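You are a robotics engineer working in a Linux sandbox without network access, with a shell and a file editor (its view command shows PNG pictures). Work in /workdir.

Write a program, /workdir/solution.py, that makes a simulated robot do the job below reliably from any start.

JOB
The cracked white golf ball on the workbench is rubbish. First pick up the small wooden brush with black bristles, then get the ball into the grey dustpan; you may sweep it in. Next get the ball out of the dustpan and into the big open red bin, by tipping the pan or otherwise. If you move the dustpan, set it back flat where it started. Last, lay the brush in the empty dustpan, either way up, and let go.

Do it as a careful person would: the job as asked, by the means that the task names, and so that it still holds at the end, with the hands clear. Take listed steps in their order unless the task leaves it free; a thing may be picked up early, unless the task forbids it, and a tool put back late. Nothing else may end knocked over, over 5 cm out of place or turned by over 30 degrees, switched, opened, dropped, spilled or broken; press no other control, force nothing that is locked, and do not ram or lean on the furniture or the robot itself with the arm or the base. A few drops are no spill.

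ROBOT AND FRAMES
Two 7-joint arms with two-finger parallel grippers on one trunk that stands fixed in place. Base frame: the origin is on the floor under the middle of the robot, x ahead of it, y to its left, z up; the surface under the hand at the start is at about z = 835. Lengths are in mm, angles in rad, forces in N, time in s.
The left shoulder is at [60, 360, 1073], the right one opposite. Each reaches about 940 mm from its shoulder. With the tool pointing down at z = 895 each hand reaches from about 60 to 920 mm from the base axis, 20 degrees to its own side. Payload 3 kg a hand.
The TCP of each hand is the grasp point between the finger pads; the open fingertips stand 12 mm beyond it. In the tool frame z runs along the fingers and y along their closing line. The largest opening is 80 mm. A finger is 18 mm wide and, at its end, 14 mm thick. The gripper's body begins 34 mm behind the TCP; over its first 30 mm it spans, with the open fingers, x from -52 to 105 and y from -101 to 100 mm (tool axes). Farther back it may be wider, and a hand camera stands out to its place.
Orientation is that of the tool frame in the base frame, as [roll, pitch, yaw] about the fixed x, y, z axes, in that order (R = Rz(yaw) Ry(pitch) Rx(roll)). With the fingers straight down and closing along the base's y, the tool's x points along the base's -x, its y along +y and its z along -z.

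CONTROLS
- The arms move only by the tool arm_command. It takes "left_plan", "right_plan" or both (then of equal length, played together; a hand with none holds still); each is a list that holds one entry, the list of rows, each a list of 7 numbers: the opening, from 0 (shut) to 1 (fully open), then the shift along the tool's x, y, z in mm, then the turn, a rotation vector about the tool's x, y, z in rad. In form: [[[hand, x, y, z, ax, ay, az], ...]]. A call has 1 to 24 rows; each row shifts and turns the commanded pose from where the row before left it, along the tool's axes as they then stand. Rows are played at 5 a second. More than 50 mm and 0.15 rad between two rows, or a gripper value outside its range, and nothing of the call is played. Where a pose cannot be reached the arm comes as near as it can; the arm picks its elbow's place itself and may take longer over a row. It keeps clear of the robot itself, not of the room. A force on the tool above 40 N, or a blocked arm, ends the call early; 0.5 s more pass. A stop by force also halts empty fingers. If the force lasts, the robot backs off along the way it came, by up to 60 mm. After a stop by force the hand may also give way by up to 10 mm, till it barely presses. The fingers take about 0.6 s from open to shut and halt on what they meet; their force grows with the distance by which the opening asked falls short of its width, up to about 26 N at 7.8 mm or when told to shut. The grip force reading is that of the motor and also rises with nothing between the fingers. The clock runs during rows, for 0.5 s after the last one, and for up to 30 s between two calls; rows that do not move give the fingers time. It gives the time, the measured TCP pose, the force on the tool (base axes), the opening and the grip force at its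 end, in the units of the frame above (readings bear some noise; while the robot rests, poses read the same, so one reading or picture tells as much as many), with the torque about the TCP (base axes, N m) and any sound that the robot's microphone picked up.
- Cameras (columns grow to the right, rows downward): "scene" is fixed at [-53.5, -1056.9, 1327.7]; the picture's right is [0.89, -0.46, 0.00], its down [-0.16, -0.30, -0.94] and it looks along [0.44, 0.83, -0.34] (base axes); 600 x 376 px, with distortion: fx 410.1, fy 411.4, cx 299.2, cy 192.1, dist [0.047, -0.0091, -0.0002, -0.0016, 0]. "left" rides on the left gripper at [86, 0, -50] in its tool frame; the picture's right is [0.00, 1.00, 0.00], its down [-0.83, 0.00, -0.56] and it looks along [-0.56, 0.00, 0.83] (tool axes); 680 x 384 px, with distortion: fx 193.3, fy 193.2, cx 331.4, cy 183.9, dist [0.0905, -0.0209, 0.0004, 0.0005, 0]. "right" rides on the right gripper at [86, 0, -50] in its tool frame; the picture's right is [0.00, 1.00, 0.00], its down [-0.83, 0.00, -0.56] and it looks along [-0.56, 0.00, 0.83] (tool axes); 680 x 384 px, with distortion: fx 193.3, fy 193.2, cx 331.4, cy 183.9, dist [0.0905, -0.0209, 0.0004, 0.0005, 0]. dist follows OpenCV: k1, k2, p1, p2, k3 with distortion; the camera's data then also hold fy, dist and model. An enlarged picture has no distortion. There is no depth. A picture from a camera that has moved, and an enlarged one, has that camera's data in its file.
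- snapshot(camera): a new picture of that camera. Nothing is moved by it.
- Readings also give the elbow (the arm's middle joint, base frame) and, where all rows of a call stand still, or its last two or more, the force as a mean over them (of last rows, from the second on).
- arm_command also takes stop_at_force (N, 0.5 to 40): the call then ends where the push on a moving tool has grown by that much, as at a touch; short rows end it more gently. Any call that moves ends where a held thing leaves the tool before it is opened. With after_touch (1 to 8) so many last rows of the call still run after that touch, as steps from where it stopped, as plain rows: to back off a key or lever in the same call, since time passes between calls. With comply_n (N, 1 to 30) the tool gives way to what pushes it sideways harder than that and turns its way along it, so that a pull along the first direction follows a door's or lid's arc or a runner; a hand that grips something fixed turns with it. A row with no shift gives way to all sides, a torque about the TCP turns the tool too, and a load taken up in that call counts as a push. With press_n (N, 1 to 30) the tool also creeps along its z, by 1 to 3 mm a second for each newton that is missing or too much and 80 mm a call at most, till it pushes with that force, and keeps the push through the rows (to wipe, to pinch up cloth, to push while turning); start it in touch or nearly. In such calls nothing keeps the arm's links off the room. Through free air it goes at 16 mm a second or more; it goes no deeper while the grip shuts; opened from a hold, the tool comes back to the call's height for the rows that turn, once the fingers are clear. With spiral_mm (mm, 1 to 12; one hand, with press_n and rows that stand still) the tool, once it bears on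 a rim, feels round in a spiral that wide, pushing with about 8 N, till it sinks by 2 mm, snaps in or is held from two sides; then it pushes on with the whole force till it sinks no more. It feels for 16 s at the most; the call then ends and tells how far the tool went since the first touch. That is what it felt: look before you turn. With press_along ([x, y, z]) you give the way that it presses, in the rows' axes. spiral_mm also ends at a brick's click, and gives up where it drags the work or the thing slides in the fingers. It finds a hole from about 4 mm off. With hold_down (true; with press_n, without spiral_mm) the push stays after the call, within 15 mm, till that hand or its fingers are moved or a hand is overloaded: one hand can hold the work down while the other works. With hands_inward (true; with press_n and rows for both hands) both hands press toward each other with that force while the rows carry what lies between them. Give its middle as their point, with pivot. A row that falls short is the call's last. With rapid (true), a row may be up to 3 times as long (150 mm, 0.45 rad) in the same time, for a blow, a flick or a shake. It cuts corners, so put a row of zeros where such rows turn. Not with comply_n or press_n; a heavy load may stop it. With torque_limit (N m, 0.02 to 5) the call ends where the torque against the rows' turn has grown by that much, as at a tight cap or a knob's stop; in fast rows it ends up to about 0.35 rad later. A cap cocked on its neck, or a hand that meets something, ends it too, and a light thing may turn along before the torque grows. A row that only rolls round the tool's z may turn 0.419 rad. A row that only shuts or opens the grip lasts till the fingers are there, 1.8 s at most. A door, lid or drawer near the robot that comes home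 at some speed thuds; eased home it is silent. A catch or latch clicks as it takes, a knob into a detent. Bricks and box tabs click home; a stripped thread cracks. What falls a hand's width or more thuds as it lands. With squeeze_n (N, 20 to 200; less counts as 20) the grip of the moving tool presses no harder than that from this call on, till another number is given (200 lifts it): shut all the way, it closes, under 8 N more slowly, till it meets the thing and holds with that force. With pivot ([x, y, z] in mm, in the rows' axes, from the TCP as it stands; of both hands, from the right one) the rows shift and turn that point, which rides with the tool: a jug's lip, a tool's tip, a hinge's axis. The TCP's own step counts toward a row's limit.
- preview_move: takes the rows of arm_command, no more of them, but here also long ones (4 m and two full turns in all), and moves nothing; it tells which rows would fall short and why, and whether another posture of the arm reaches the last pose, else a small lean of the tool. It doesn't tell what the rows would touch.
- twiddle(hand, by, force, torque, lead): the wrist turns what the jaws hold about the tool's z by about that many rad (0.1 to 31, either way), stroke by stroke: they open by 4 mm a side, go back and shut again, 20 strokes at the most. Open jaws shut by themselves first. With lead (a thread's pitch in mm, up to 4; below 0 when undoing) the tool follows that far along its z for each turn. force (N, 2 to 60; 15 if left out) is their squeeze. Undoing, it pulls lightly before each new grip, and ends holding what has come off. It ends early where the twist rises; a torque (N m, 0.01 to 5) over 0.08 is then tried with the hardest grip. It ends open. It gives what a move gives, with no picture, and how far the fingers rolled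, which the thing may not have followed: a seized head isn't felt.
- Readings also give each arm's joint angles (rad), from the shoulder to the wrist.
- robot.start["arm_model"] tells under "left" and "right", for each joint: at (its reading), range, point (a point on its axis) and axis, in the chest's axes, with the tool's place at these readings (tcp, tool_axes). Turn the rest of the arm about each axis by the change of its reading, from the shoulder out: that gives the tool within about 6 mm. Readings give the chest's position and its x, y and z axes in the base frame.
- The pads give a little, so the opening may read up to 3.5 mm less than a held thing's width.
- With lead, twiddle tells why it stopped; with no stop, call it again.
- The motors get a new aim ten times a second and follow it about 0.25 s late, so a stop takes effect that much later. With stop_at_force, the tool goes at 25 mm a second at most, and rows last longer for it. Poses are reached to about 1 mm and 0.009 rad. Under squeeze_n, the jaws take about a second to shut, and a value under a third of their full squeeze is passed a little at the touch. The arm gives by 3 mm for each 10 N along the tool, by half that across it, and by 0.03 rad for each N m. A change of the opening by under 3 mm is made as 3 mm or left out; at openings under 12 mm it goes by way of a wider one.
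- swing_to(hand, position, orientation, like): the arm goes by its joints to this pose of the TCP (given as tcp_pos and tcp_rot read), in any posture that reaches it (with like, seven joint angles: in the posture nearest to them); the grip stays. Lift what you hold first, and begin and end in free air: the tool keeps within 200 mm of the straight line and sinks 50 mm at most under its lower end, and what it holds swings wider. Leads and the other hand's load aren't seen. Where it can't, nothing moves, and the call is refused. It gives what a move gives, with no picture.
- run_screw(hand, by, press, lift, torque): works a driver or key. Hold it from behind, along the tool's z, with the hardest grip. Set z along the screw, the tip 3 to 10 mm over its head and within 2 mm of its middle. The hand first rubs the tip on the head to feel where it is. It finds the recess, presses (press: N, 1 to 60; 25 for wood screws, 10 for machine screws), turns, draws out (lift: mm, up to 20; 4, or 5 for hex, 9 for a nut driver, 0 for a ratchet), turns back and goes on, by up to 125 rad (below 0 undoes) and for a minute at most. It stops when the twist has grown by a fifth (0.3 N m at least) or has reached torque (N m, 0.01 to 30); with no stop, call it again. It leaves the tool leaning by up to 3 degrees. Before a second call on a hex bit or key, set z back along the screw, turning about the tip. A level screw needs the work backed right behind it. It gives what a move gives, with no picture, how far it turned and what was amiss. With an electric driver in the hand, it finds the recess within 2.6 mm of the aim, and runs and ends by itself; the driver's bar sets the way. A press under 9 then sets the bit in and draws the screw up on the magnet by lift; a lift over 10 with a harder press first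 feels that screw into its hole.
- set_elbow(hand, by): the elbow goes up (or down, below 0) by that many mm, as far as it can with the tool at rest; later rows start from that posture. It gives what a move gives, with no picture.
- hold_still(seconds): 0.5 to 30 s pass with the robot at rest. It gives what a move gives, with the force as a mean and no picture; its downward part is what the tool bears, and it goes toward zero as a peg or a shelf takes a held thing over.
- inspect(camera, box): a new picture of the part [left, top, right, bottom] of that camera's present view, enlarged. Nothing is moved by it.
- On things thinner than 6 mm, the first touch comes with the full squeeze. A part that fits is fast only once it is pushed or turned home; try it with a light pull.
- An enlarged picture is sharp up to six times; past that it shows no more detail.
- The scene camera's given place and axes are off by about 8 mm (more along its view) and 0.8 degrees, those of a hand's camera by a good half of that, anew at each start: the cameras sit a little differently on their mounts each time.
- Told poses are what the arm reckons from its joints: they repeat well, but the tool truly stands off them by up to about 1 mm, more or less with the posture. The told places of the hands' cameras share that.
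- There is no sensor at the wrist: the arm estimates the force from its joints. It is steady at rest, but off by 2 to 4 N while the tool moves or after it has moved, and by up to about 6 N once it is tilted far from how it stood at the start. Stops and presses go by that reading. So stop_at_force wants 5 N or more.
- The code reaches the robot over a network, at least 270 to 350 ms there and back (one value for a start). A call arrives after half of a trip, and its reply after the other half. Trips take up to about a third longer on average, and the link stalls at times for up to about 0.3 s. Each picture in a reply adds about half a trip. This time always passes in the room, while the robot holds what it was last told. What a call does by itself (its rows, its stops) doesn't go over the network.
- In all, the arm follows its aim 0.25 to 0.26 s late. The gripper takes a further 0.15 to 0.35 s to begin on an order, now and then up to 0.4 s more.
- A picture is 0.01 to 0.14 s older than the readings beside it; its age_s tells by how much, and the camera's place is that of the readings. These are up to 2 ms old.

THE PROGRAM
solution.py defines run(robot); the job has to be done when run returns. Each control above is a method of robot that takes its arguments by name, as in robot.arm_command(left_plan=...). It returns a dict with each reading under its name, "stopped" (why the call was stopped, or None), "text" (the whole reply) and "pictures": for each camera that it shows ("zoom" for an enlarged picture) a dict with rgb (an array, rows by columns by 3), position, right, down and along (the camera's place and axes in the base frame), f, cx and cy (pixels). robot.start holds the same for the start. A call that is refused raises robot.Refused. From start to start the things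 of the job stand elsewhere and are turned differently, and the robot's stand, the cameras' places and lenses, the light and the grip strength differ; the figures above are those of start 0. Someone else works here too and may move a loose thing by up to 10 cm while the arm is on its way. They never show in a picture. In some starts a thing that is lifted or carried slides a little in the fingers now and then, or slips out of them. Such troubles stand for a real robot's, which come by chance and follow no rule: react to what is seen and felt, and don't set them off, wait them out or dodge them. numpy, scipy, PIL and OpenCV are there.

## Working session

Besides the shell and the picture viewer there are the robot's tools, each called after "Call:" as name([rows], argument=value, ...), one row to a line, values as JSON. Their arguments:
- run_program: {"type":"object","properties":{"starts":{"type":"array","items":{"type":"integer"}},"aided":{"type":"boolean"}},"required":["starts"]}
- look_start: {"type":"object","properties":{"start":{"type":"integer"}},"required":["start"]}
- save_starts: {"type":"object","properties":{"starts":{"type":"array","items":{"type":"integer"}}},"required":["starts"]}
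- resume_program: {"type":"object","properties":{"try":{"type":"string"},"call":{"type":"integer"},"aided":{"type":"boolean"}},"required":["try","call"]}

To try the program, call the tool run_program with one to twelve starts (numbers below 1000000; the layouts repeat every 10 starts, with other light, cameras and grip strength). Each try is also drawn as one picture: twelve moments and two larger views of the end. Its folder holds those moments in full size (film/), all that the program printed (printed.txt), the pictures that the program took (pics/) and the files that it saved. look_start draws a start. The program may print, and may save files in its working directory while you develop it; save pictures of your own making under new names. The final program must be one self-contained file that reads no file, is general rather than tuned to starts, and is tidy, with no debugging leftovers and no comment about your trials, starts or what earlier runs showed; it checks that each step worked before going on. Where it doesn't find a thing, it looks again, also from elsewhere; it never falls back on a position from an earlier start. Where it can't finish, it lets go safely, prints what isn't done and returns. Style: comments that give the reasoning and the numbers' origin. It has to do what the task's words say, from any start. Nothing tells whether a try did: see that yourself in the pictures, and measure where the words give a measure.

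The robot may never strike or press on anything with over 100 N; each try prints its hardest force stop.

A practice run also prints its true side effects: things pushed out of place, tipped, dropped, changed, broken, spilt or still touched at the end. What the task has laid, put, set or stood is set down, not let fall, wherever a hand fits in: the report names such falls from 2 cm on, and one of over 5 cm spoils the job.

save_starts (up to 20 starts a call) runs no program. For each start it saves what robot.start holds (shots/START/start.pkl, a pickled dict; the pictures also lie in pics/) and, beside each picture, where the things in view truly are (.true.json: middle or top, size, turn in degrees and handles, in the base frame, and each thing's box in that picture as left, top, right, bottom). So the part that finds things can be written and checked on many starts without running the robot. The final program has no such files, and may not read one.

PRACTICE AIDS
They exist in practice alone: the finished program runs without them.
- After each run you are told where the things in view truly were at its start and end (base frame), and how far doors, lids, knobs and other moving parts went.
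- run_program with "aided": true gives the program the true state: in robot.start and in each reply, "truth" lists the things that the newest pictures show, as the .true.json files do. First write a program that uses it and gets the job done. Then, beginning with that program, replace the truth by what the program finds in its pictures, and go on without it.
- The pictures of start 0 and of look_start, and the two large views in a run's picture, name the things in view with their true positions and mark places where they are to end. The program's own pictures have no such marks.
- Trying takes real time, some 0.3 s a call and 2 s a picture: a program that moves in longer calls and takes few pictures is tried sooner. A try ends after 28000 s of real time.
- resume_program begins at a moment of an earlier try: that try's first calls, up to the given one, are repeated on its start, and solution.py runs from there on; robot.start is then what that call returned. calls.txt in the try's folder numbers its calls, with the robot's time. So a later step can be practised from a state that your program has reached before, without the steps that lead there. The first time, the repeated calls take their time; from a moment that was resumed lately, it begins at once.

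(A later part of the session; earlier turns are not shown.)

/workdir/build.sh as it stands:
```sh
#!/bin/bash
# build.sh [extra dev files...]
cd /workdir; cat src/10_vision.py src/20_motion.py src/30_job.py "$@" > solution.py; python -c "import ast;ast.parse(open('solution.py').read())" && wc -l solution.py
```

```bash
cd /workdir && cat src/30_job.py
```

```text
# ---------------------------------------------------------------- the job

# Survey poses of the left hand, mirrored for the right: (x, y, z, yaw, pitch). They are over
# 300 mm above the bench and differ in place and turn, as the calibration needs.
SURVEY = [(450, 300, 1250, 0, 0.25), (520, 230, 1150, -0.9, 0), (470, 120, 1140, -0.45, 0.45),
          (480, 400, 1200, 0.9, 0.3), (520, 330, 1160, 0, 0.6)]
HOVER = 145     # a look from this far over a thing takes in 130 mm all round it
NEAR = 60       # from here the way is straight, and fingers and load still clear the pan's walls
LOW = 30        # a load is carried this far over the ground, which allows for its sagging
LIFTED = 55     # the brush waits at this height, plainly picked up
CELL = 10       # of the bench's map
PATIENCE = 16   # with each step, in the troubles' costs

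# The least quality of fit that tells a thing from its look-alikes (true fits give 0.6 to 0.9,
# look-alikes up to 0.35). Where a thing is already known to lie, FAMILIAR times that will do.
SURE = {BALL: 0.45, BRUSH: 0.5, PAN: 0.45, BIN: 0.45}
FAMILIAR = 0.67
PLAIN = 0.68    # a brush that fits this well lies as assumed; one that leans gives up to 0.55
SLIDE = [12, 12, 0, 0.2, 0, 0]          # the freedom of a fit for a thing that rests flat
TUMBLE = [12, 12, 12, 0.2, 0.3, 0.4]    # and for one that may lean on something

# Attitudes (height, yaw, pitch, roll), in steps that move a thing's ends by about its own step.
HALF_TURN = np.arange(0, np.pi, 0.15)
ACROSS = [-np.pi / 2, np.pi / 2]
FLAT = {BALL: grid([BALL_RADIUS], [0], [0], [0]),
        BRUSH: grid([19], HALF_TURN, [0], [0]),
        PAN: grid([0], np.arange(0, 2 * np.pi, 0.2), [0], [0]),
        BIN: grid([0], np.arange(0, 2 * np.pi, 0.2), [0], [0])}
# A fall may leave the brush on a side (at 85 degrees, as the bristles are narrower than the
# back), on its back, or leaning on a wall of the pan by an end or by an edge.
ROLLS = [-1.48, 1.48, np.pi]
FALLEN = [(grid([21], HALF_TURN, [0], ROLLS), SLIDE),
          (grid([42], HALF_TURN, [-0.35, 0.35], [0]), TUMBLE),
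          (grid([35], HALF_TURN, [0], [-2.4, -0.7, 0.7, 2.4]), TUMBLE),
          (grid([42], HALF_TURN, [-0.35, 0.35], ROLLS), TUMBLE)]

# What the opening may read with the thing well held: the pads give by up to 3.5 mm, and the
# brush is 46 mm wide, or 38 mm on its side.
WIDTHS = {BALL: (38, 45), BRUSH: (32, 50)}
# Where things are set down, and a cost. In the pan midway between comb and ridge, or nearer the
# lip if the hand needs the room. It fits in the bin only with its body in the middle, which
# puts the TCP 26.5 mm to one side.
SPOTS = {PAN: [(12, 0, 0, 0), (40, 0, 0, 5)], BIN: [(-26.5, 6, 0, 0), (26.5, 6, 0, 0)]}
# Straight ways into the pan, square to its walls; at the back midway between handle and side.
# Each is a start, an end, and how far a brush that falls on the wall may get: the side walls
# slope, and throw it towards the lip.
LANES = [[(230, 0, 0), (12, 0, 0), (230, 0, 0)],
         *([(12, 230 * side, 0), (12, 0, 0), (130, 121 * side, 0)] for side in (-1, 1)),
         *([(-200, 67 * side, 0), (12, 67 * side, 0), (-160, 67 * side, 0)] for side in (-1, 1))]


def apart(shape, a, b):
    """About how far the thing's ends lie apart in these two poses."""
    turn = wrap(a[3] - b[3], np.pi if shape is BRUSH else 2 * np.pi)
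    return np.linalg.norm(a[:3] - b[:3]) + abs(turn) * shape.corners[:, 0].max()


def on_side(pose):
    return abs(np.sin(pose[5])) > 0.7


class Job:
    def __init__(self, robot):
        self.robot, self.arms = robot, Arms(robot)
        self.mount, self.wood = {}, {}          # per camera
        self.at = {}                            # the last known pose of each thing
        self.hand = {}                          # which hand takes the ball, which the brush
        self.clutter = np.empty((0, 3))
        self.free_cells = self.free_radius = self.front_edge = None

    # ------------------------------------------------------------ seeing

    def picture(self, hand, margin=5):
        """A new view, with the hand's own fingers, body and load masked out."""
        view = View(self.robot.snapshot(camera=hand)["pictures"][hand])
        view.correct(self.mount.get(hand, np.zeros(6)))
        pose, half, load = self.arms.pose(hand), self.arms.opening(hand) / 2, self.arms.load[hand]
        for side in (-1, 1):
            view.hide(to_base(pose, grid([-10, 10], [side * half, side * (half + 18)], [-12, 34])), margin)
        if load:
            view.hide(to_base(pose, load.corners), 2 * margin)
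        # The body's near edge runs across the picture; the fingers' links stand out just above it.
        view.usable[int(view.project(to_base(pose, [[-33, 0, 34]]))[0, 1]) - 12:] = 0
        return view

    def look(self, hand):
        view = self.picture(hand)
        in_pan = PAN in self.at and view.covered_by(to_base(self.at[PAN], PAN.points))
        view.classify(self.wood[hand], in_pan)
        return view

    def inside(self, vessel, points):
        _, low, high = FLOORS[vessel]
        local = to_local(self.at[vessel], points)[..., :2]
        return ((local > low) & (local < high)).all(-1)

    def ground(self, points):
        """The height of what a thing at each of these points would rest on."""
        return BENCH + sum(self.inside(vessel, points) * FLOORS[vessel][0]
                           for vessel in FLOORS if vessel in self.at)

    def places(self, shape, reach=np.inf):
        """Where to seek a thing: within the arms' reach, and this near to its last place."""
        places = grid(np.arange(200, 900, shape.step), np.arange(-850, 850, shape.step), [BENCH])
        if shape in self.at:
            places = places[np.linalg.norm(places[:, :2] - self.at[shape][:2], axis=1) < reach]
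        if shape not in FLOORS:
            places[:, 2] = self.ground(places)
        return places

    def spot(self, shape, views, reach, sure):
        """Seek a thing in the views, lying as usual or as last seen; note it if found.
        It takes several views to tell other ways of lying apart."""
        seeds = [self.at[shape]] if shape in self.at else []
        places = self.places(shape, reach)
        pose, quality = find(shape, views, places, FLAT[shape], SLIDE, seeds)
        for attitudes, freedom in FALLEN:
            if shape is BRUSH and len(views) > 1 and quality < PLAIN:
                pose, quality = max((pose, quality), find(shape, views, places, attitudes, freedom),
                                    key=lambda fit: fit[1])
        if shape is BALL and quality > 0 and self.ground(pose[:3]) > BENCH:
            sure = SURE[BALL] * FAMILIAR    # the vessels shade it, but hold no look-alike
        if quality >= sure:
            self.at[shape] = pose
        return quality >= sure

    def tour(self, hand, offset, take):
        """Pictures from the survey poses, shifted by this much."""
        views = []
        for x, y, z, yaw, pitch in SURVEY:
            self.travel(hand, [x - offset, SIDE[hand] * (y + offset), z - offset, SIDE[hand] * yaw, pitch, 0])
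            views.append(take(hand))
        return views

    def survey(self):
        """Calibrate both cameras, find the four things and map the rest of the bench."""
        for hand in SIDE:
            self.park(hand)
        views = []
        for offset in (0, 40, -40):
            for hand in SIDE:
                if hand in self.mount:
                    views += self.tour(hand, offset, self.look)
                    continue
                # Until the mount is known, the fingers may show 25 px from where they should.
                new = self.tour(hand, offset, lambda camera: self.picture(camera, margin=25))
                mount = calibrate(new)
                if mount is not None:
                    self.mount[hand], self.wood[hand] = mount, new[0].wood_tones()
                    for view in new:
                        view.classify(self.wood[hand])
                    views += new
            # Ball and brush are small from here; they get a closer look before they are touched.
            if len(self.mount) == 2 and all(
                    self.spot(shape, views, np.inf, SURE[shape] * (1 if shape in FLOORS else FAMILIAR))
                    for shape in (BIN, PAN, BRUSH, BALL)):
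                self.map_bench(views)
                self.hand[BALL], self.hand[BRUSH] = sorted(SIDE, key=lambda h: -SIDE[h] * self.at[BIN][1])
                return
        raise Lost("could not find all of ball, brush, dustpan and bin")

    def map_bench(self, views):
        """Map the free wood, and the clutter: whatever no view can see wood through."""
        for view in views:
            for shape, corners in [*((shape, shape.corners) for shape in self.at), (PAN, PAN_HANDLE)]:
                if shape is not BRUSH:      # its place will be free once it is picked up
                    view.hide(to_base(self.at[shape], corners))
        xs, ys, zs = np.arange(150, 1000, CELL), np.arange(-950, 950, CELL), BENCH + np.arange(0, 160, CELL)
        points = np.stack(np.meshgrid(xs, ys, zs, indexing="ij"), -1)
        seen, wood = np.array([view.sample([view.colours["wood"]], points) for view in views]).swapaxes(0, 1)
        votes, voters = (seen * wood > 0.5).sum(0), seen.sum(0)
        # The bench is the largest stretch that most views call wood; a warm-lit floor fools a few.
        parts, _ = label(binary_opening((votes > 0.6 * voters)[..., 0], iterations=2))
        bench = parts == np.bincount(parts[parts > 0], minlength=2).argmax()
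        behind_edge = np.cumsum(bench, axis=0) > 3
        solid = (votes == 0) & (voters >= 2) & behind_edge[..., None]
        self.clutter = points[np.logical_and.accumulate(solid, axis=2)]
        self.free_cells = points[..., 0, :][bench]
        self.free_radius = CELL * distance_transform_edt(bench)[bench]
        self.front_edge = np.percentile(self.free_cells[:, 0], 2)

    def locate(self, shape, hand):
        """Find a thing that is about to be used or checked, widening the search as needed."""
        for attempt in range(3):
            if attempt:
                self.search_bench(shape, 30 * (attempt - 1))
            x, y, z = self.at[shape][:3]
            z += shape.corners[:, 2].max() + HOVER + 50 * attempt
            easy = easy_yaw(hand, [x, y])
            along = easy + wrap(self.at[shape][3] - easy, np.pi)
            if shape is BALL:
                along = np.clip(self.arms.pose(hand)[3], easy - 2, easy + 2)
            # First from above and along it; then also at a slant from two sides, which gives depth.
            views = []
            for stances in ([(z, along, 0)], [(z + 30, easy - 0.8, 0.3), (z + 30, easy + 0.8, 0.3)]):
                for stance in stances:
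                    with suppress(Short):       # any place near there will do for a look
                        self.travel_over(hand, np.r_[x, y, stance, 0])
                    views.append(self.look(hand))
                if self.spot(shape, views, 250, PLAIN if shape is BRUSH and len(views) == 1 else SURE[shape]):
                    return
        raise Lost(f"could not find the {shape.name}")

    def search_bench(self, shape, offset):
        """Seek a thing all over the bench, with each camera whose hand is empty."""
        for hand in SIDE:
            self.make_room(hand)
        views = [view for hand in SIDE if not self.arms.load[hand]
                 for view in self.tour(hand, offset, self.look)]
        if views:
            self.spot(shape, views, np.inf, SURE[shape] * FAMILIAR)

    def note_below(self, shape, pose):
        """A thing that has left the hand at this pose is first sought right under it."""
        height = self.ground(pose[:3]) + FLAT[shape][0, 0]
        self.at[shape] = np.r_[pose[:2], height, pose[3] * (shape is BRUSH), 0, 0]

    # ------------------------------------------------------------ moving

    def lying(self):
        held = [load.shape for load in self.arms.load.values() if load]
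        return [shape for shape in self.at if shape not in held]

    def obstacles(self, but=None, clutter_up_to=np.inf):
        return np.vstack([self.clutter[self.clutter[:, 2] <= BENCH + clutter_up_to],
                          *(to_base(self.at[shape], RIMS[shape]) for shape in self.lying() if shape is not but)])

    def travel(self, hand, goal):
        self.arms.travel(hand, unwind(hand, np.array(goal, float)), self.obstacles())

    def travel_over(self, hand, goal):
        """Go to the goal, or as low over it as is clear."""
        self.travel(hand, self.arms.clear_of(hand, goal, self.obstacles()))

    def park(self, hand):
        x, y, z, yaw, pitch = SURVEY[0]
        self.travel(hand, [x, SIDE[hand] * y, z, yaw, pitch, 0])

    def resting(self, hand, x, y, yaw):
        """The hand's pose at which its load would rest level on the ground at this place."""
        load = self.arms.load[hand]
        pose = np.array([x, y, 0, yaw, load.pitch, 0])
        corners = to_base(pose, load.corners)
        pose[:3] += [*(pose[:2] - corners[:, :2].mean(0)), self.ground(pose[:3]) - corners[:, 2].min()]
        return pose

    def free_place(self, hand, beyond=-np.inf):
        """A resting pose on open bench nearby, at least this far out on the hand's own side."""
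        pose = self.arms.pose(hand)
        cost = (0.1 * np.linalg.norm(self.free_cells[:, :2] - pose[:2], axis=1)
                - np.minimum(self.free_radius, 110)         # half the brush, and room to tumble
                + 2 * np.maximum(beyond - SIDE[hand] * self.free_cells[:, 1], 0))
        x, y, _ = self.free_cells[cost.argmin()]
        easy = easy_yaw(hand, [x, y])
        return self.resting(hand, x, y, np.clip(pose[3], easy - 2, easy + 2))

    def make_room(self, hand):
        """Get a hand out of the other's way; with a load it waits low over open bench."""
        if not self.arms.load[hand]:
            self.park(hand)
            return
        # Each hand reaches up to 146 mm sideways from its TCP.
        beyond = 330 + max(SIDE[hand] * self.at[shape][1] for shape in self.lying() if shape is not BIN)
        self.travel_over(hand, raised(self.free_place(hand, beyond), LIFTED))

    def choose(self, shape, options):
        """Of (pose, opening, cost) for handling a thing, the one in reach that best weighs
        room against cost. A cost of 1 is worth 1 mm of room."""
        hand, ranked = self.hand[shape], []
        present = self.arms.pose(hand)[3]
        # The map gives only an upper bound of the clutter's height, so its top counts for less.
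        certain = self.obstacles(but=shape, clutter_up_to=30)
        for pose, opening, cost in options:
            pose, boxes = unwind(hand, pose), hand_boxes(opening)
            lowest = min(to_base(pose, grid(*zip(*box)))[:, 2].min() for box in boxes)
            # Room past 12 mm gains nothing; over the ground, whose height is known, 5 mm will do.
            room = min(clearance(certain, pose, boxes), lowest - self.ground(pose[:3]) + 7, 12)
            strain = abs(pose[3] - easy_yaw(hand, pose))
            if strain < 2.2 and room > -3:      # the boxes are a little larger than the hand
                room += 0.15 * np.clip(clearance(self.clutter, pose, boxes), -12, 12)
                ranked.append((cost - room + 0.8 * strain + 0.5 * abs(pose[3] - present), pose, opening))
        for _, pose, opening in sorted(ranked, key=lambda option: option[0])[:12]:
            if self.arms.can_reach(hand, [shifted(pose, [0, 0, NEAR]), pose]):
                return pose, opening
        if self.arms.load[hand]:
            self.set_aside(hand)    # so that the next try can take it another way
        raise Cramped(f"the {hand} hand has no room to handle the {shape.name}")

    # ------------------------------------------------------------ handling

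    def plan_grasp(self, shape):
        """The hand's pose and opening for taking the thing where it was last seen."""
        pose = self.at[shape]
        long_axis, upward = axes(pose)[:, 0], axes(pose)[2, 2]
        if shape is BALL:
            middle, turns = pose[:3] + [0, 0, 1], [(yaw, 0) for yaw in np.arange(0, 2 * np.pi, np.pi / 12)]
        else:           # across the wooden back, whose middle is 10 mm off the brush's
            middle = pose[:3] + [0, 0, 10 * upward]
            turns = [(np.arctan2(y, x), -np.arcsin(z)) for x, y, z in (long_axis, -long_axis)]
        # For room the hand may lean, grip higher, open less, or grip the brush off its middle.
        offsets, lean_cost = ([0], 10) if shape is BALL else ([0, -20, 20, -40, 40], 20)
        options = [(shifted(np.r_[middle + offset * long_axis, yaw, slope + lean, 0], [0, 0, higher]), opening,
                    lean_cost * abs(lean) + 0.5 * higher + 0.1 * (OPEN - opening) + 0.15 * abs(offset))
                   for yaw, slope in turns for lean in (0, -0.2, 0.2, 0.4, 0.6)
                   for higher in (0, 4, 8) for opening in (OPEN, 64, 54) for offset in offsets]
        return self.choose(shape, options)

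    def pick(self, shape):
        """Take up a thing that has just been located."""
        hand, before = self.hand[shape], None
        # Someone may be moving it just now: go down only when two close looks agree.
        for _ in range(10):
            try:
                grasp, opening = self.plan_grasp(shape)
            except Cramped:
                if shape is BRUSH:
                    self.drag_clear()
                raise
            near = shifted(grasp, [0, 0, NEAR])
            self.travel(hand, near)
            if not self.spot(shape, [self.look(hand)], 130, SURE[shape] * FAMILIAR):
                raise Trouble(f"lost sight of the {shape.name}")
            if before is not None and apart(shape, before, self.at[shape]) < 4:
                break
            before = self.at[shape]
        else:
            raise Trouble(f"the {shape.name} does not lie still")
        if opening < OPEN:
            self.arms.grip(hand, opening)
        if not self.arms.move(hand, [grasp], step=3, feel=8):     # slowly, as a stop comes late
            self.arms.grip(hand, 0)
            narrowest, widest = WIDTHS[shape]
            if narrowest < self.arms.opening(hand) < widest:
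                held = pose_in(grasp, self.at[shape])
                # The pads square the brush up; its width tells by which faces they hold it.
                held[5] -= wrap(held[5] - np.pi / 2 * (self.arms.opening(hand) < 41.5), np.pi)
                pitch = 0 if shape is BALL else -held[4] * np.cos(held[3])
                self.arms.load[hand] = Load(shape, held, to_base(held, shape.corners), pitch)
            else:
                self.arms.grip(hand, opening)
        if not self.arms.load[hand]:
            self.arms.move(hand, [near], step=10)
            raise Trouble(f"the fingers missed the {shape.name}")
        self.arms.move(hand, [shifted(grasp, [0, 0, LOW])], step=10)

    def set_down(self, hand, goal, opening):
        """Lower the load from above until it touches, let go and rise. If it is stopped on
        the way it stays in the hand, and False is given."""
        above, load = self.arms.pose(hand), self.arms.load[hand]
        # The last part goes slowly, and begins high enough for a load that has sagged.
        # At the latest it ends where the fingertips would touch.
        if not self.arms.move(hand, [raised(goal, 22)], step=10, feel=10):
            self.arms.move(hand, [np.r_[goal[:2], self.ground(goal[:3]) + 13, goal[3:]]], step=2, feel=6)
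        down = self.arms.pose(hand)[2] < goal[2] + 30
        if down:
            self.arms.load[hand] = None
            self.at[load.shape] = pose_from(goal, load.pose if load.shape is BRUSH else np.zeros(6))
            self.arms.grip(hand, opening)
        self.arms.move(hand, [above], step=15)
        return down

    def unmoved(self, vessel, hand):
        """One close view is less exact than the survey; it only tells if the vessel is still there."""
        pose, quality = refine(vessel, [self.look(hand)], self.at[vessel], SLIDE)
        return quality > SURE[vessel] * FAMILIAR and apart(vessel, pose, self.at[vessel]) < 12

    def way_into_pan(self, hand, goal):
        """Two poses that carry the brush over a wall end first. Should it slip there, the fingers
        can get at both its sides, which they could not if it lay along the wall."""
        here = self.arms.pose(hand)

        def cost(lane):     # the way there, and the risk of a fall over the bench's front edge
            return np.linalg.norm(lane[0, :2] - here[:2]) + 10 * max(self.front_edge + 80 - lane[:, 0].min(), 0)

        start, end, _ = min((to_base(self.at[PAN], lane) for lane in LANES), key=cost)
        x, y, _ = end - start
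        wanted = 0.9 * goal[3] + 0.1 * easy_yaw(hand, goal)     # of two equal turns, the easier
        yaw = wanted + wrap(np.arctan2(y, x) - wanted, np.pi)
        return [np.r_[point[:2], goal[2] + LOW, yaw, goal[4:]] for point in (start, end)]

    def put(self, shape, vessel):
        """Set the held thing down on the vessel's floor, after a last look at the vessel.
        That look is always the ball hand's, since the brush fills its own camera's view."""
        hand, watcher = self.hand[shape], self.hand[BALL]
        for just_located in (False, True, True):
            pose = self.at[vessel]
            # The brush fits across the pan; for the ball the hand may stand any way.
            turns = np.arange(8) * np.pi / 4 if shape is BALL else ACROSS
            options = [(self.resting(hand, *to_base(pose, spot)[:2], pose[3] + turn), OPEN, cost)
                       for *spot, cost in SPOTS[vessel] for turn in turns]
            goal, opening = self.choose(shape, options)
            way = [raised(goal, vessel.corners[:, 2].max() + 25 if shape is BALL else LOW)]
            arrived = self.inside(vessel, self.arms.pose(hand)[:3])
            if shape is BRUSH and not arrived:
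                way = self.way_into_pan(hand, goal) + way
            self.travel_over(hand, way[0])
            if arrived or just_located or self.unmoved(vessel, watcher):
                for pose in way[1:]:
                    self.travel_over(hand, pose)
                if self.set_down(hand, goal, opening):
                    return
            self.make_room(self.hand[BRUSH])
            self.locate(vessel, watcher)
            if shape is BRUSH:
                self.park(watcher)
        raise Trouble(f"could not set the {shape.name} down in the {vessel.name}")

    def set_aside(self, hand):
        """Set the load down on open bench."""
        goal = self.free_place(hand)
        self.travel_over(hand, raised(goal, LOW))
        if not self.set_down(hand, goal, OPEN):
            raise Trouble("found no free place to let go")

    def stroke(self, offset, shift):
        """Press the fingertips lightly on the brush, this far off its middle, and draw them along."""
        hand, pose = self.hand[BRUSH], self.at[BRUSH]
        gap = 16        # under 12 mm the fingers would flick open at each new order
        top = pose[:3] + offset + [0, 0, 21 + 12]       # half the brush, and the fingertips' length
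        start, _ = self.choose(BRUSH, [(np.r_[top, pose[3] + turn, 0, 0], gap, 0) for turn in ACROSS])
        self.travel(hand, raised(start, LOW))
        self.arms.grip(hand, gap)
        if self.arms.move(hand, [raised(start, -10)], step=2, feel=5):
            parts = ramp(np.arange(24), 2, 23)      # the first rows stand still while the push builds up
            self.arms.command(hand, list(self.arms.pose(hand) + np.outer(parts, [*shift, 0, 0, 0])), press_n=4)
        self.arms.move(hand, [raised(self.arms.pose(hand), NEAR)], step=10)

    def drag_clear(self):
        """Slide the brush a little way off whatever keeps the fingers from its sides."""
        pose, obstacles = self.at[BRUSH], self.obstacles(but=BRUSH, clutter_up_to=30)
        box = [BRUSH.corners.min(0), BRUSH.corners.max(0) + [0, 0, 100]]

        def room(shift):
            moved = np.r_[pose[:3] + shift, pose[3], 0, 0]
            return min(clearance(obstacles, moved, [box]), moved[0] - self.front_edge - 30)

        shifts = [35 * np.array([np.cos(turn), np.sin(turn), 0]) for turn in pose[3] + np.arange(8) * np.pi / 4]
        self.stroke(np.zeros(3), max(shifts, key=room))

    def turn_flat(self):
        """A brush that was taken up lying on a side is rolled onto its back, and taken again.
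        That is done on the bench, because on the pan's smooth floor it would only slide."""
        hand = self.hand[BRUSH]
        for _ in range(3):
            if not on_side(self.arms.load[hand].pose):
                return
            self.set_aside(hand)
            self.locate(BRUSH, hand)
            if on_side(self.at[BRUSH]):
                # From the wooden back's upper edge to well past the lower one, which it rolls round.
                ahead = unit(axes(self.at[BRUSH])[:, 2] * [1, 1, 0])
                self.stroke(12 * ahead, 48 * ahead)
                self.locate(BRUSH, hand)
            self.pick(BRUSH)

    def lies_in(self, shape, vessel):
        pose = self.at[shape]
        if shape is BALL:
            return self.inside(vessel, pose[:3])
        flat = abs(axes(pose)[2, 2]) > 0.97     # within 14 degrees, either way up
        return flat and self.inside(vessel, to_base(pose, shape.corners)).all()

    # ------------------------------------------------------------ the steps

    def take_brush(self):
        hand = self.hand[BRUSH]
        if not self.arms.load[hand]:
            self.make_room(self.hand[BALL])
            self.locate(BRUSH, hand)
            self.pick(BRUSH)
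        self.make_room(hand)

    def deliver(self, shape, vessel):
        """Bring a thing into a vessel, from the hand or from wherever it lies, and see it there."""
        hand, other = self.hand[shape], self.hand[BRUSH if shape is BALL else BALL]
        self.make_room(other)
        if not self.arms.load[hand]:
            self.locate(shape, hand)
            # The ball may get there in any way; a brush that fell in has yet to be laid there.
            if shape is BALL and self.lies_in(shape, vessel):
                return
            self.pick(shape)
        if shape is BRUSH:
            self.turn_flat()
        self.put(shape, vessel)
        self.locate(shape, hand)
        if not self.unmoved(vessel, hand):
            self.locate(vessel, hand)
        if not self.lies_in(shape, vessel):
            raise Trouble(f"the {shape.name} does not lie in the {vessel.name}")

    def ball_to_pan(self):
        if not any(self.arms.load.values()):    # the brush comes first, also after a slip
            self.take_brush()
        self.deliver(BALL, PAN)

    def persist(self, step):
        """Try a step until it works. Each try begins by looking at how things now stand."""
        patience = PATIENCE
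        while patience > 0:
            try:
                step()
                return True
            except (Trouble, self.robot.Refused) as trouble:
                print(f"Trouble: {trouble}")
                patience -= getattr(trouble, "cost", Trouble.cost)
                if isinstance(trouble, Slip):
                    self.note_below(trouble.shape, trouble.pose)
        return False

    def withdraw(self, hand):
        """Set down what the hand still holds on open bench, and raise it clear."""
        if self.arms.load[hand]:
            self.set_aside(hand)
        self.park(hand)


def run(robot):
    job = Job(robot)
    steps = [("find the things", job.survey),
             ("pick up the brush", job.take_brush),
             ("get the ball into the dustpan", job.ball_to_pan),
             ("get the ball into the bin", lambda: job.deliver(BALL, BIN)),
             ("lay the brush in the dustpan", lambda: job.deliver(BRUSH, PAN))]
    while steps and job.persist(steps[0][1]):
        steps.pop(0)
    for hand in SIDE:
        job.persist(lambda: job.withdraw(hand))
    print("Not done: " + "; ".join(name for name, _ in steps) if steps else "The job is done.")
```

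```bash
cd /workdir && ./build.sh dev/tail.py && ls runs | tail -5
```

```text
1226 solution.py
023_start39
024_start25
024_start26
024_start39
025_start39
```

Call:
run_program(starts=[100,101,102,103,104,105,106,107,108,109])

```text
start 100: the program ran to its end; ended at 224 s after 100 calls; force stops 0; side effects: none; picture: runs/026_start100/film.png
truly, at the start (base frame, mm): shoe brush middle [365.0, -611.0, 854.0], turned -61.0 degrees; cracked golf ball middle [558.0, 28.0, 856.0], turned -101.0 degrees; dustpan top [500.0, -180.0, 840.0], turned 0.0 degrees; red bin middle [405.0, 377.0, 913.0], turned 2.0 degrees; dustpan middle [462.0, -180.0, 867.0], turned 0.0 degrees; bench scale tare button middle [624.0, -605.0, 854.0], slid to -0.0 (shut 0.0, open 2.0); bench scale middle [710.0, -550.0, 844.0], turned -90.0 degrees; ink pad middle [790.0, -390.0, 843.0], turned -90.0 degrees; tester lever middle [894.0, 80.0, 1089.0], turned to -0.0 degrees (shut 0.0, open 88.0); rubber stamp middle [770.0, -235.0, 873.0], turned -85.0 degrees
truly, at the end (base frame, mm): shoe brush middle [511.0, -179.0, 858.0], turned 90.0 degrees; cracked golf ball middle [429.0, 383.0, 862.0], turned -144.0 degrees; dustpan top [500.0, -180.0, 840.0], turned 0.0 degrees; red bin middle [405.0, 377.0, 913.0], turned 2.0 degrees; dustpan middle [462.0, -180.0, 867.0], turned 0.0 degrees; used golf ball middle [643.0, 354.0, 860.0], turned -90.0 degrees
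truly, parts that move: bench scale tare button slides from 0 (shut) to 2 (open) mm: -0 at the start, -0 to -0 on the way, -0 at the end; tester lever turns from 0 (shut) to 88 (open) degrees: -0 at the start, -0 to -0 on the way, -0 at the end; ball washer lid turns from 0 (shut) to 105 (open) degrees: -0 at the start, -0 to -0 on the way, -0 at the end; ball washer crank turns from 0 (shut) to 360 (open) degrees: -0 at the start, -0 to -0 on the way, -0 at the end; dryer dial turns from 0 (shut) to 180 (open) degrees: 0 at the start, 0 to 0 on the way, 0 at the end
The job is done.

start 101: the program ran to its end; ended at 224 s after 98 calls; force stops 0; side effects: none; picture: runs/026_start101/film.png
truly, at the start (base frame, mm): shoe brush middle [336.0, -625.0, 854.0], turned -33.0 degrees; cracked golf ball middle [349.0, 47.0, 856.0], turned -67.0 degrees; dustpan top [450.0, -230.0, 840.0], turned 0.0 degrees; red bin middle [410.0, 351.0, 913.0], turned 0.0 degrees; tester lever middle [844.0, 30.0, 1089.0], turned to -0.0 degrees (shut 0.0, open 88.0)
truly, at the end (base frame, mm): shoe brush middle [462.0, -231.0, 858.0], turned 90.0 degrees; cracked golf ball middle [440.0, 358.0, 862.0], turned 8.0 degrees; dustpan top [450.0, -230.0, 840.0], turned 0.0 degrees; red bin middle [410.0, 351.0, 913.0], turned 0.0 degrees; dustpan middle [412.0, -230.0, 867.0], turned 0.0 degrees; used golf ball middle [593.0, 304.0, 860.0], turned -90.0 degrees; used golf ball middle [640.0, 270.0, 860.0], turned -20.0 degrees; used-ball tray middle [615.0, 250.0, 849.0], turned -90.0 degrees; ball washer lid middle [705.0, 470.0, 923.0], turned to -0.0 degrees (shut 0.0, open 105.0)
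truly, parts that move: tester lever turns from 0 (shut) to 88 (open) degrees: -0 at the start, -0 to -0 on the way, -0 at the end; ball washer lid turns from 0 (shut) to 105 (open) degrees: -0 at the start, -0 to -0 on the way, -0 at the end; ball washer crank turns from 0 (shut) to 360 (open) degrees: -0 at the start, -0 to -0 on the way, -0 at the end; top left drawer slides from 0 (shut) to 400 (open) mm: 0 at the start, 0 to 0 on the way, 0 at the end; bench scale tare button slides from 0 (shut) to 2 (open) mm: -0 at the start, -0 to -0 on the way, -0 at the end; top right drawer slides from 0 (shut) to 400 (open) mm: 0 at the start, 0 to 0 on the way, 0 at the end; second right drawer slides from 0 (shut) to 400 (open) mm: 0 at the start, 0 to 0 on the way, 0 at the end; left bench door turns from 0 (shut) to 100 (open) degrees: 0 at the start, 0 to 0 on the way, 0 at the end
The job is done.

start 102: the program ran to its end; ended at 233 s after 112 calls; force stops 0; side effects: none; picture: runs/026_start102/film.png
truly, at the start (base frame, mm): shoe brush middle [481.0, -533.0, 854.0], turned -76.0 degrees; cracked golf ball middle [525.0, 70.0, 856.0], turned -47.0 degrees; dustpan top [500.0, -180.0, 840.0], turned 0.0 degrees; red bin middle [396.0, 373.0, 913.0], turned 0.0 degrees; dustpan middle [462.0, -180.0, 867.0], turned 0.0 degrees
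truly, at the end (base frame, mm): shoe brush middle [513.0, -182.0, 858.0], turned -90.0 degrees; cracked golf ball middle [426.0, 380.0, 862.0], turned -63.0 degrees; dustpan top [500.0, -180.0, 840.0], turned 0.0 degrees; red bin middle [396.0, 373.0, 913.0], turned 0.0 degrees; dustpan middle [462.0, -180.0, 867.0], turned 0.0 degrees; used golf ball middle [643.0, 354.0, 860.0], turned -90.0 degrees
truly, parts that move: tester lever turns from 0 (shut) to 88 (open) degrees: -0 at the start, -0 to -0 on the way, -0 at the end; ball washer lid turns from 0 (shut) to 105 (open) degrees: -0 at the start, -0 to -0 on the way, -0 at the end; ball washer crank turns from 0 (shut) to 360 (open) degrees: -0 at the start, -0 to -0 on the way, -0 at the end; bench scale tare button slides from 0 (shut) to 2 (open) mm: -0 at the start, -0 to -0 on the way, -0 at the end; top left drawer slides from 0 (shut) to 400 (open) mm: 0 at the start, 0 to 0 on the way, 0 at the end; second left drawer slides from 0 (shut) to 400 (open) mm: 0 at the start, 0 to 0 on the way, 0 at the end; right bench door turns from 0 (shut) to 100 (open) degrees: 0 at the start, 0 to 0 on the way, 0 at the end
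Trouble: the brush slipped out of the right hand
The job is done.

start 103: the program ran to its end; ended at 228 s after 102 calls; force stops 0; side effects: none; picture: runs/026_start103/film.png
truly, at the start (base frame, mm): shoe brush middle [449.0, -582.0, 854.0], turned 34.0 degrees; cracked golf ball middle [608.0, 10.0, 856.0], turned 163.0 degrees; dustpan top [550.0, -180.0, 840.0], turned 0.0 degrees; red bin middle [498.0, 430.0, 913.0], turned 4.0 degrees; dustpan middle [512.0, -180.0, 867.0], turned 0.0 degrees; sponge middle [675.0, 120.0, 851.0]; tester lever middle [944.0, 80.0, 1089.0], turned to -0.0 degrees (shut 0.0, open 88.0)
truly, at the end (base frame, mm): shoe brush middle [562.0, -181.0, 858.0], turned 90.0 degrees; cracked golf ball middle [522.0, 437.0, 862.0], turned 137.0 degrees; dustpan top [550.0, -180.0, 840.0], turned 0.0 degrees; red bin middle [498.0, 430.0, 913.0], turned 4.0 degrees; dustpan middle [512.0, -180.0, 867.0], turned 0.0 degrees
truly, parts that move: tester lever turns from 0 (shut) to 88 (open) degrees: -0 at the start, -0 to -0 on the way, -0 at the end; ball washer lid turns from 0 (shut) to 105 (open) degrees: -0 at the start, -0 to -0 on the way, -0 at the end; ball washer crank turns from 0 (shut) to 360 (open) degrees: -0 at the start, -0 to -0 on the way, -0 at the end; bench scale tare button slides from 0 (shut) to 2 (open) mm: -0 at the start, -0 to -0 on the way, -0 at the end; top right drawer slides from 0 (shut) to 400 (open) mm: 0 at the start, 0 to 0 on the way, 0 at the end; dryer dial turns from 0 (shut) to 180 (open) degrees: 0 at the start, 0 to 0 on the way, 0 at the end; second right drawer slides from 0 (shut) to 400 (open) mm: 0 at the start, 0 to 0 on the way, 0 at the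 end; top left drawer slides from 0 (shut) to 400 (open) mm: 0 at the start, 0 to 0 on the way, 0 at the end
The job is done.

start 104: the program ran to its end; ended at 222 s after 100 calls; force stops 0; side effects: none; picture: runs/026_start104/film.png
truly, at the start (base frame, mm): shoe brush middle [385.0, -400.0, 854.0], turned 167.0 degrees; cracked golf ball middle [388.0, 7.0, 856.0], turned 109.0 degrees; dustpan top [450.0, -180.0, 840.0], turned 0.0 degrees; red bin middle [352.0, 425.0, 913.0], turned 5.0 degrees; tester lever middle [844.0, 80.0, 1089.0], turned to -0.0 degrees (shut 0.0, open 88.0); dustpan middle [412.0, -180.0, 867.0], turned 0.0 degrees; sponge middle [575.0, 120.0, 851.0]; rubber stamp middle [720.0, -235.0, 873.0], turned -85.0 degrees
truly, at the end (base frame, mm): shoe brush middle [462.0, -179.0, 858.0], turned -90.0 degrees; cracked golf ball middle [377.0, 434.0, 862.0], turned -155.0 degrees; dustpan top [450.0, -180.0, 840.0], turned 0.0 degrees; red bin middle [352.0, 425.0, 913.0], turned 5.0 degrees; used golf ball middle [593.0, 354.0, 860.0], turned -90.0 degrees; dustpan middle [412.0, -180.0, 867.0], turned 0.0 degrees; used golf ball middle [640.0, 320.0, 860.0], turned -20.0 degrees; used-ball tray middle [615.0, 300.0, 849.0], turned -90.0 degrees
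truly, parts that move: tester lever turns from 0 (shut) to 88 (open) degrees: -0 at the start, -0 to -0 on the way, -0 at the end; ball washer lid turns from 0 (shut) to 105 (open) degrees: -0 at the start, -0 to -0 on the way, -0 at the end; ball washer crank turns from 0 (shut) to 360 (open) degrees: -0 at the start, -0 to -0 on the way, -0 at the end; bench scale tare button slides from 0 (shut) to 2 (open) mm: -0 at the start, -0 to -0 on the way, -0 at the end
The job is done.

start 105: the program ran to its end; ended at 344 s after 157 calls; force stops 0; side effects: none; picture: runs/026_start105/film.png
truly, at the start (base frame, mm): shoe brush middle [490.0, -387.0, 854.0], turned 150.0 degrees; cracked golf ball middle [426.0, 76.0, 856.0], turned -106.0 degrees; dustpan top [488.0, -135.0, 840.0], turned -176.0 degrees; red bin middle [510.0, 401.0, 913.0], turned 0.0 degrees
truly, at the end (base frame, mm): shoe brush middle [474.0, -136.0, 858.0], turned -86.0 degrees; cracked golf ball middle [537.0, 406.0, 862.0], turned -27.0 degrees; dustpan top [488.0, -134.0, 840.0], turned -176.0 degrees; red bin middle [510.0, 401.0, 913.0], turned 0.0 degrees; dustpan middle [526.0, -132.0, 867.0], turned -176.0 degrees
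truly, parts that move: ball washer lid turns from 0 (shut) to 105 (open) degrees: -0 at the start, -0 to -0 on the way, -0 at the end; ball washer crank turns from 0 (shut) to 360 (open) degrees: -0 at the start, -0 to -0 on the way, -0 at the end; bench scale tare button slides from 0 (shut) to 2 (open) mm: -0 at the start, -0 to -0 on the way, -0 at the end; right bench door turns from 0 (shut) to 100 (open) degrees: 0 at the start, 0 to 0 on the way, 0 at the end; top left drawer slides from 0 (shut) to 400 (open) mm: 0 at the start, 0 to 0 on the way, 0 at the end; left bench door turns from 0 (shut) to 100 (open) degrees: 0 at the start, 0 to 0 on the way, 0 at the end; second left drawer slides from 0 (shut) to 400 (open) mm: 0 at the start, 0 to 0 on the way, 0 at the end; tester lever turns from 0 (shut) to 88 (open) degrees: -0 at the start, -0 to -0 on the way, -0 at the end
Trouble: the brush slipped out of the right hand
Trouble: the brush slipped out of the right hand
Trouble: the fingers missed the brush
Trouble: the right hand has no room to handle the brush
The job is done.

start 106: the program ran to its end; ended at 218 s after 98 calls; force stops 0; side effects: none; picture: runs/026_start106/film.png
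truly, at the start (base frame, mm): shoe brush middle [459.0, -519.0, 854.0], turned -53.0 degrees; cracked golf ball middle [480.0, 117.0, 856.0], turned -127.0 degrees; dustpan top [524.0, -171.0, 840.0], turned -36.0 degrees; red bin middle [425.0, 384.0, 913.0], turned -4.0 degrees; dustpan middle [493.0, -149.0, 867.0], turned -36.0 degrees; tester lever middle [894.0, 80.0, 1089.0], turned to -0.0 degrees (shut 0.0, open 88.0); sponge middle [625.0, 120.0, 851.0]
truly, at the end (base frame, mm): shoe brush middle [533.0, -178.0, 858.0], turned 53.0 degrees; cracked golf ball middle [452.0, 388.0, 862.0], turned -137.0 degrees; dustpan top [524.0, -171.0, 840.0], turned -36.0 degrees; red bin middle [425.0, 384.0, 913.0], turned -4.0 degrees; dustpan middle [493.0, -149.0, 867.0], turned -36.0 degrees; used golf ball middle [643.0, 354.0, 860.0], turned -90.0 degrees
truly, parts that move: tester lever turns from 0 (shut) to 88 (open) degrees: -0 at the start, -0 to -0 on the way, -0 at the end; ball washer lid turns from 0 (shut) to 105 (open) degrees: -0 at the start, -0 to -0 on the way, -0 at the end; ball washer crank turns from 0 (shut) to 360 (open) degrees: -0 at the start, -0 to -0 on the way, -0 at the end; bench scale tare button slides from 0 (shut) to 2 (open) mm: -0 at the start, -0 to -0 on the way, -0 at the end; top right drawer slides from 0 (shut) to 400 (open) mm: 0 at the start, 0 to 0 on the way, 0 at the end; second right drawer slides from 0 (shut) to 400 (open) mm: 0 at the start, 0 to 0 on the way, 0 at the end
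The job is done.

start 107: the program ran to its end; ended at 245 s after 110 calls; force stops 0; side effects: none; picture: runs/026_start107/film.png
truly, at the start (base frame, mm): shoe brush middle [474.0, -348.0, 854.0], turned 120.0 degrees; cracked golf ball middle [460.0, 160.0, 856.0], turned -150.0 degrees; dustpan top [500.0, -130.0, 840.0], turned 0.0 degrees; red bin middle [460.0, 451.0, 913.0], turned 0.0 degrees; tester lever middle [894.0, 130.0, 1089.0], turned to -0.0 degrees (shut 0.0, open 88.0)
truly, at the end (base frame, mm): shoe brush middle [512.0, -130.0, 858.0], turned 90.0 degrees; cracked golf ball middle [489.0, 458.0, 862.0], turned -75.0 degrees; dustpan top [500.0, -130.0, 840.0], turned 0.0 degrees; red bin middle [460.0, 451.0, 913.0], turned 0.0 degrees; dustpan middle [462.0, -130.0, 867.0], turned 0.0 degrees; used golf ball middle [643.0, 404.0, 860.0], turned -90.0 degrees
truly, parts that move: tester lever turns from 0 (shut) to 88 (open) degrees: -0 at the start, -0 to -0 on the way, -0 at the end; ball washer lid turns from 0 (shut) to 105 (open) degrees: -0 at the start, -0 to -0 on the way, -0 at the end; ball washer crank turns from 0 (shut) to 360 (open) degrees: -0 at the start, -0 to -0 on the way, -0 at the end; bench scale tare button slides from 0 (shut) to 2 (open) mm: -0 at the start, -0 to -0 on the way, -0 at the end
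Trouble: lost sight of the brush
The job is done.

start 108: the program ran to its end; ended at 222 s after 100 calls; force stops 0; side effects: none; picture: runs/026_start108/film.png
truly, at the start (base frame, mm): shoe brush middle [472.0, -576.0, 854.0], turned 158.0 degrees; cracked golf ball middle [515.0, 34.0, 856.0], turned 109.0 degrees; dustpan top [550.0, -130.0, 840.0], turned 0.0 degrees; red bin middle [463.0, 496.0, 913.0], turned 13.0 degrees; tester lever middle [944.0, 130.0, 1089.0], turned to -0.0 degrees (shut 0.0, open 88.0); sponge middle [675.0, 170.0, 851.0]; bench scale tare button middle [674.0, -555.0, 854.0], slid to -0.0 (shut 0.0, open 2.0); bench scale middle [760.0, -500.0, 844.0], turned -90.0 degrees; used-ball tray middle [715.0, 350.0, 849.0], turned -90.0 degrees; used golf ball middle [740.0, 370.0, 860.0], turned -20.0 degrees; dustpan middle [512.0, -130.0, 867.0], turned 0.0 degrees
truly, at the end (base frame, mm): shoe brush middle [563.0, -130.0, 858.0], turned -90.0 degrees; cracked golf ball middle [488.0, 508.0, 862.0], turned -179.0 degrees; dustpan top [550.0, -130.0, 840.0], turned 0.0 degrees; red bin middle [463.0, 496.0, 913.0], turned 13.0 degrees; dustpan middle [512.0, -130.0, 867.0], turned 0.0 degrees
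truly, parts that move: tester lever turns from 0 (shut) to 88 (open) degrees: -0 at the start, -0 to -0 on the way, -0 at the end; bench scale tare button slides from 0 (shut) to 2 (open) mm: -0 at the start, -0 to -0 on the way, -0 at the end; ball washer lid turns from 0 (shut) to 105 (open) degrees: -0 at the start, -0 to -0 on the way, -0 at the end; top right drawer slides from 0 (shut) to 400 (open) mm: 0 at the start, 0 to 0 on the way, 0 at the end; dryer dial turns from 0 (shut) to 180 (open) degrees: 0 at the start, 0 to 0 on the way, 0 at the end; second right drawer slides from 0 (shut) to 400 (open) mm: 0 at the start, 0 to 0 on the way, 0 at the end; ball washer crank turns from 0 (shut) to 360 (open) degrees: -0 at the start, -0 to -0 on the way, -0 at the end
The job is done.

start 109: the program ran to its end; ended at 222 s after 100 calls; force stops 0; side effects: none; picture: runs/026_start109/film.png
truly, at the start (base frame, mm): shoe brush middle [443.0, -586.0, 854.0], turned 22.0 degrees; cracked golf ball middle [384.0, 106.0, 856.0], turned 72.0 degrees; dustpan top [497.0, -120.0, 840.0], turned 81.0 degrees; red bin middle [496.0, 426.0, 913.0], turned -11.0 degrees; sponge middle [675.0, 170.0, 851.0]; tester lever middle [944.0, 130.0, 1089.0], turned to -0.0 degrees (shut 0.0, open 88.0)
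truly, at the end (base frame, mm): shoe brush middle [500.0, -107.0, 858.0], turned -9.0 degrees; cracked golf ball middle [524.0, 428.0, 862.0], turned 128.0 degrees; dustpan top [497.0, -120.0, 840.0], turned 81.0 degrees; red bin middle [496.0, 426.0, 913.0], turned -11.0 degrees; dustpan middle [491.0, -157.0, 867.0], turned 81.0 degrees
truly, parts that move: tester lever turns from 0 (shut) to 88 (open) degrees: -0 at the start, -0 to -0 on the way, -0 at the end; ball washer lid turns from 0 (shut) to 105 (open) degrees: -0 at the start, -0 to -0 on the way, -0 at the end; ball washer crank turns from 0 (shut) to 360 (open) degrees: -0 at the start, -0 to -0 on the way, -0 at the end; bench scale tare button slides from 0 (shut) to 2 (open) mm: -0 at the start, -0 to -0 on the way, -0 at the end; top right drawer slides from 0 (shut) to 400 (open) mm: 0 at the start, 0 to 0 on the way, 0 at the end; dryer dial turns from 0 (shut) to 180 (open) degrees: 0 at the start, 0 to 0 on the way, 0 at the end; second right drawer slides from 0 (shut) to 400 (open) mm: 0 at the start, 0 to 0 on the way, 0 at the end; left bench door turns from 0 (shut) to 100 (open) degrees: 0 at the start, 0 to 0 on the way, 0 at the end
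The job is done.
```

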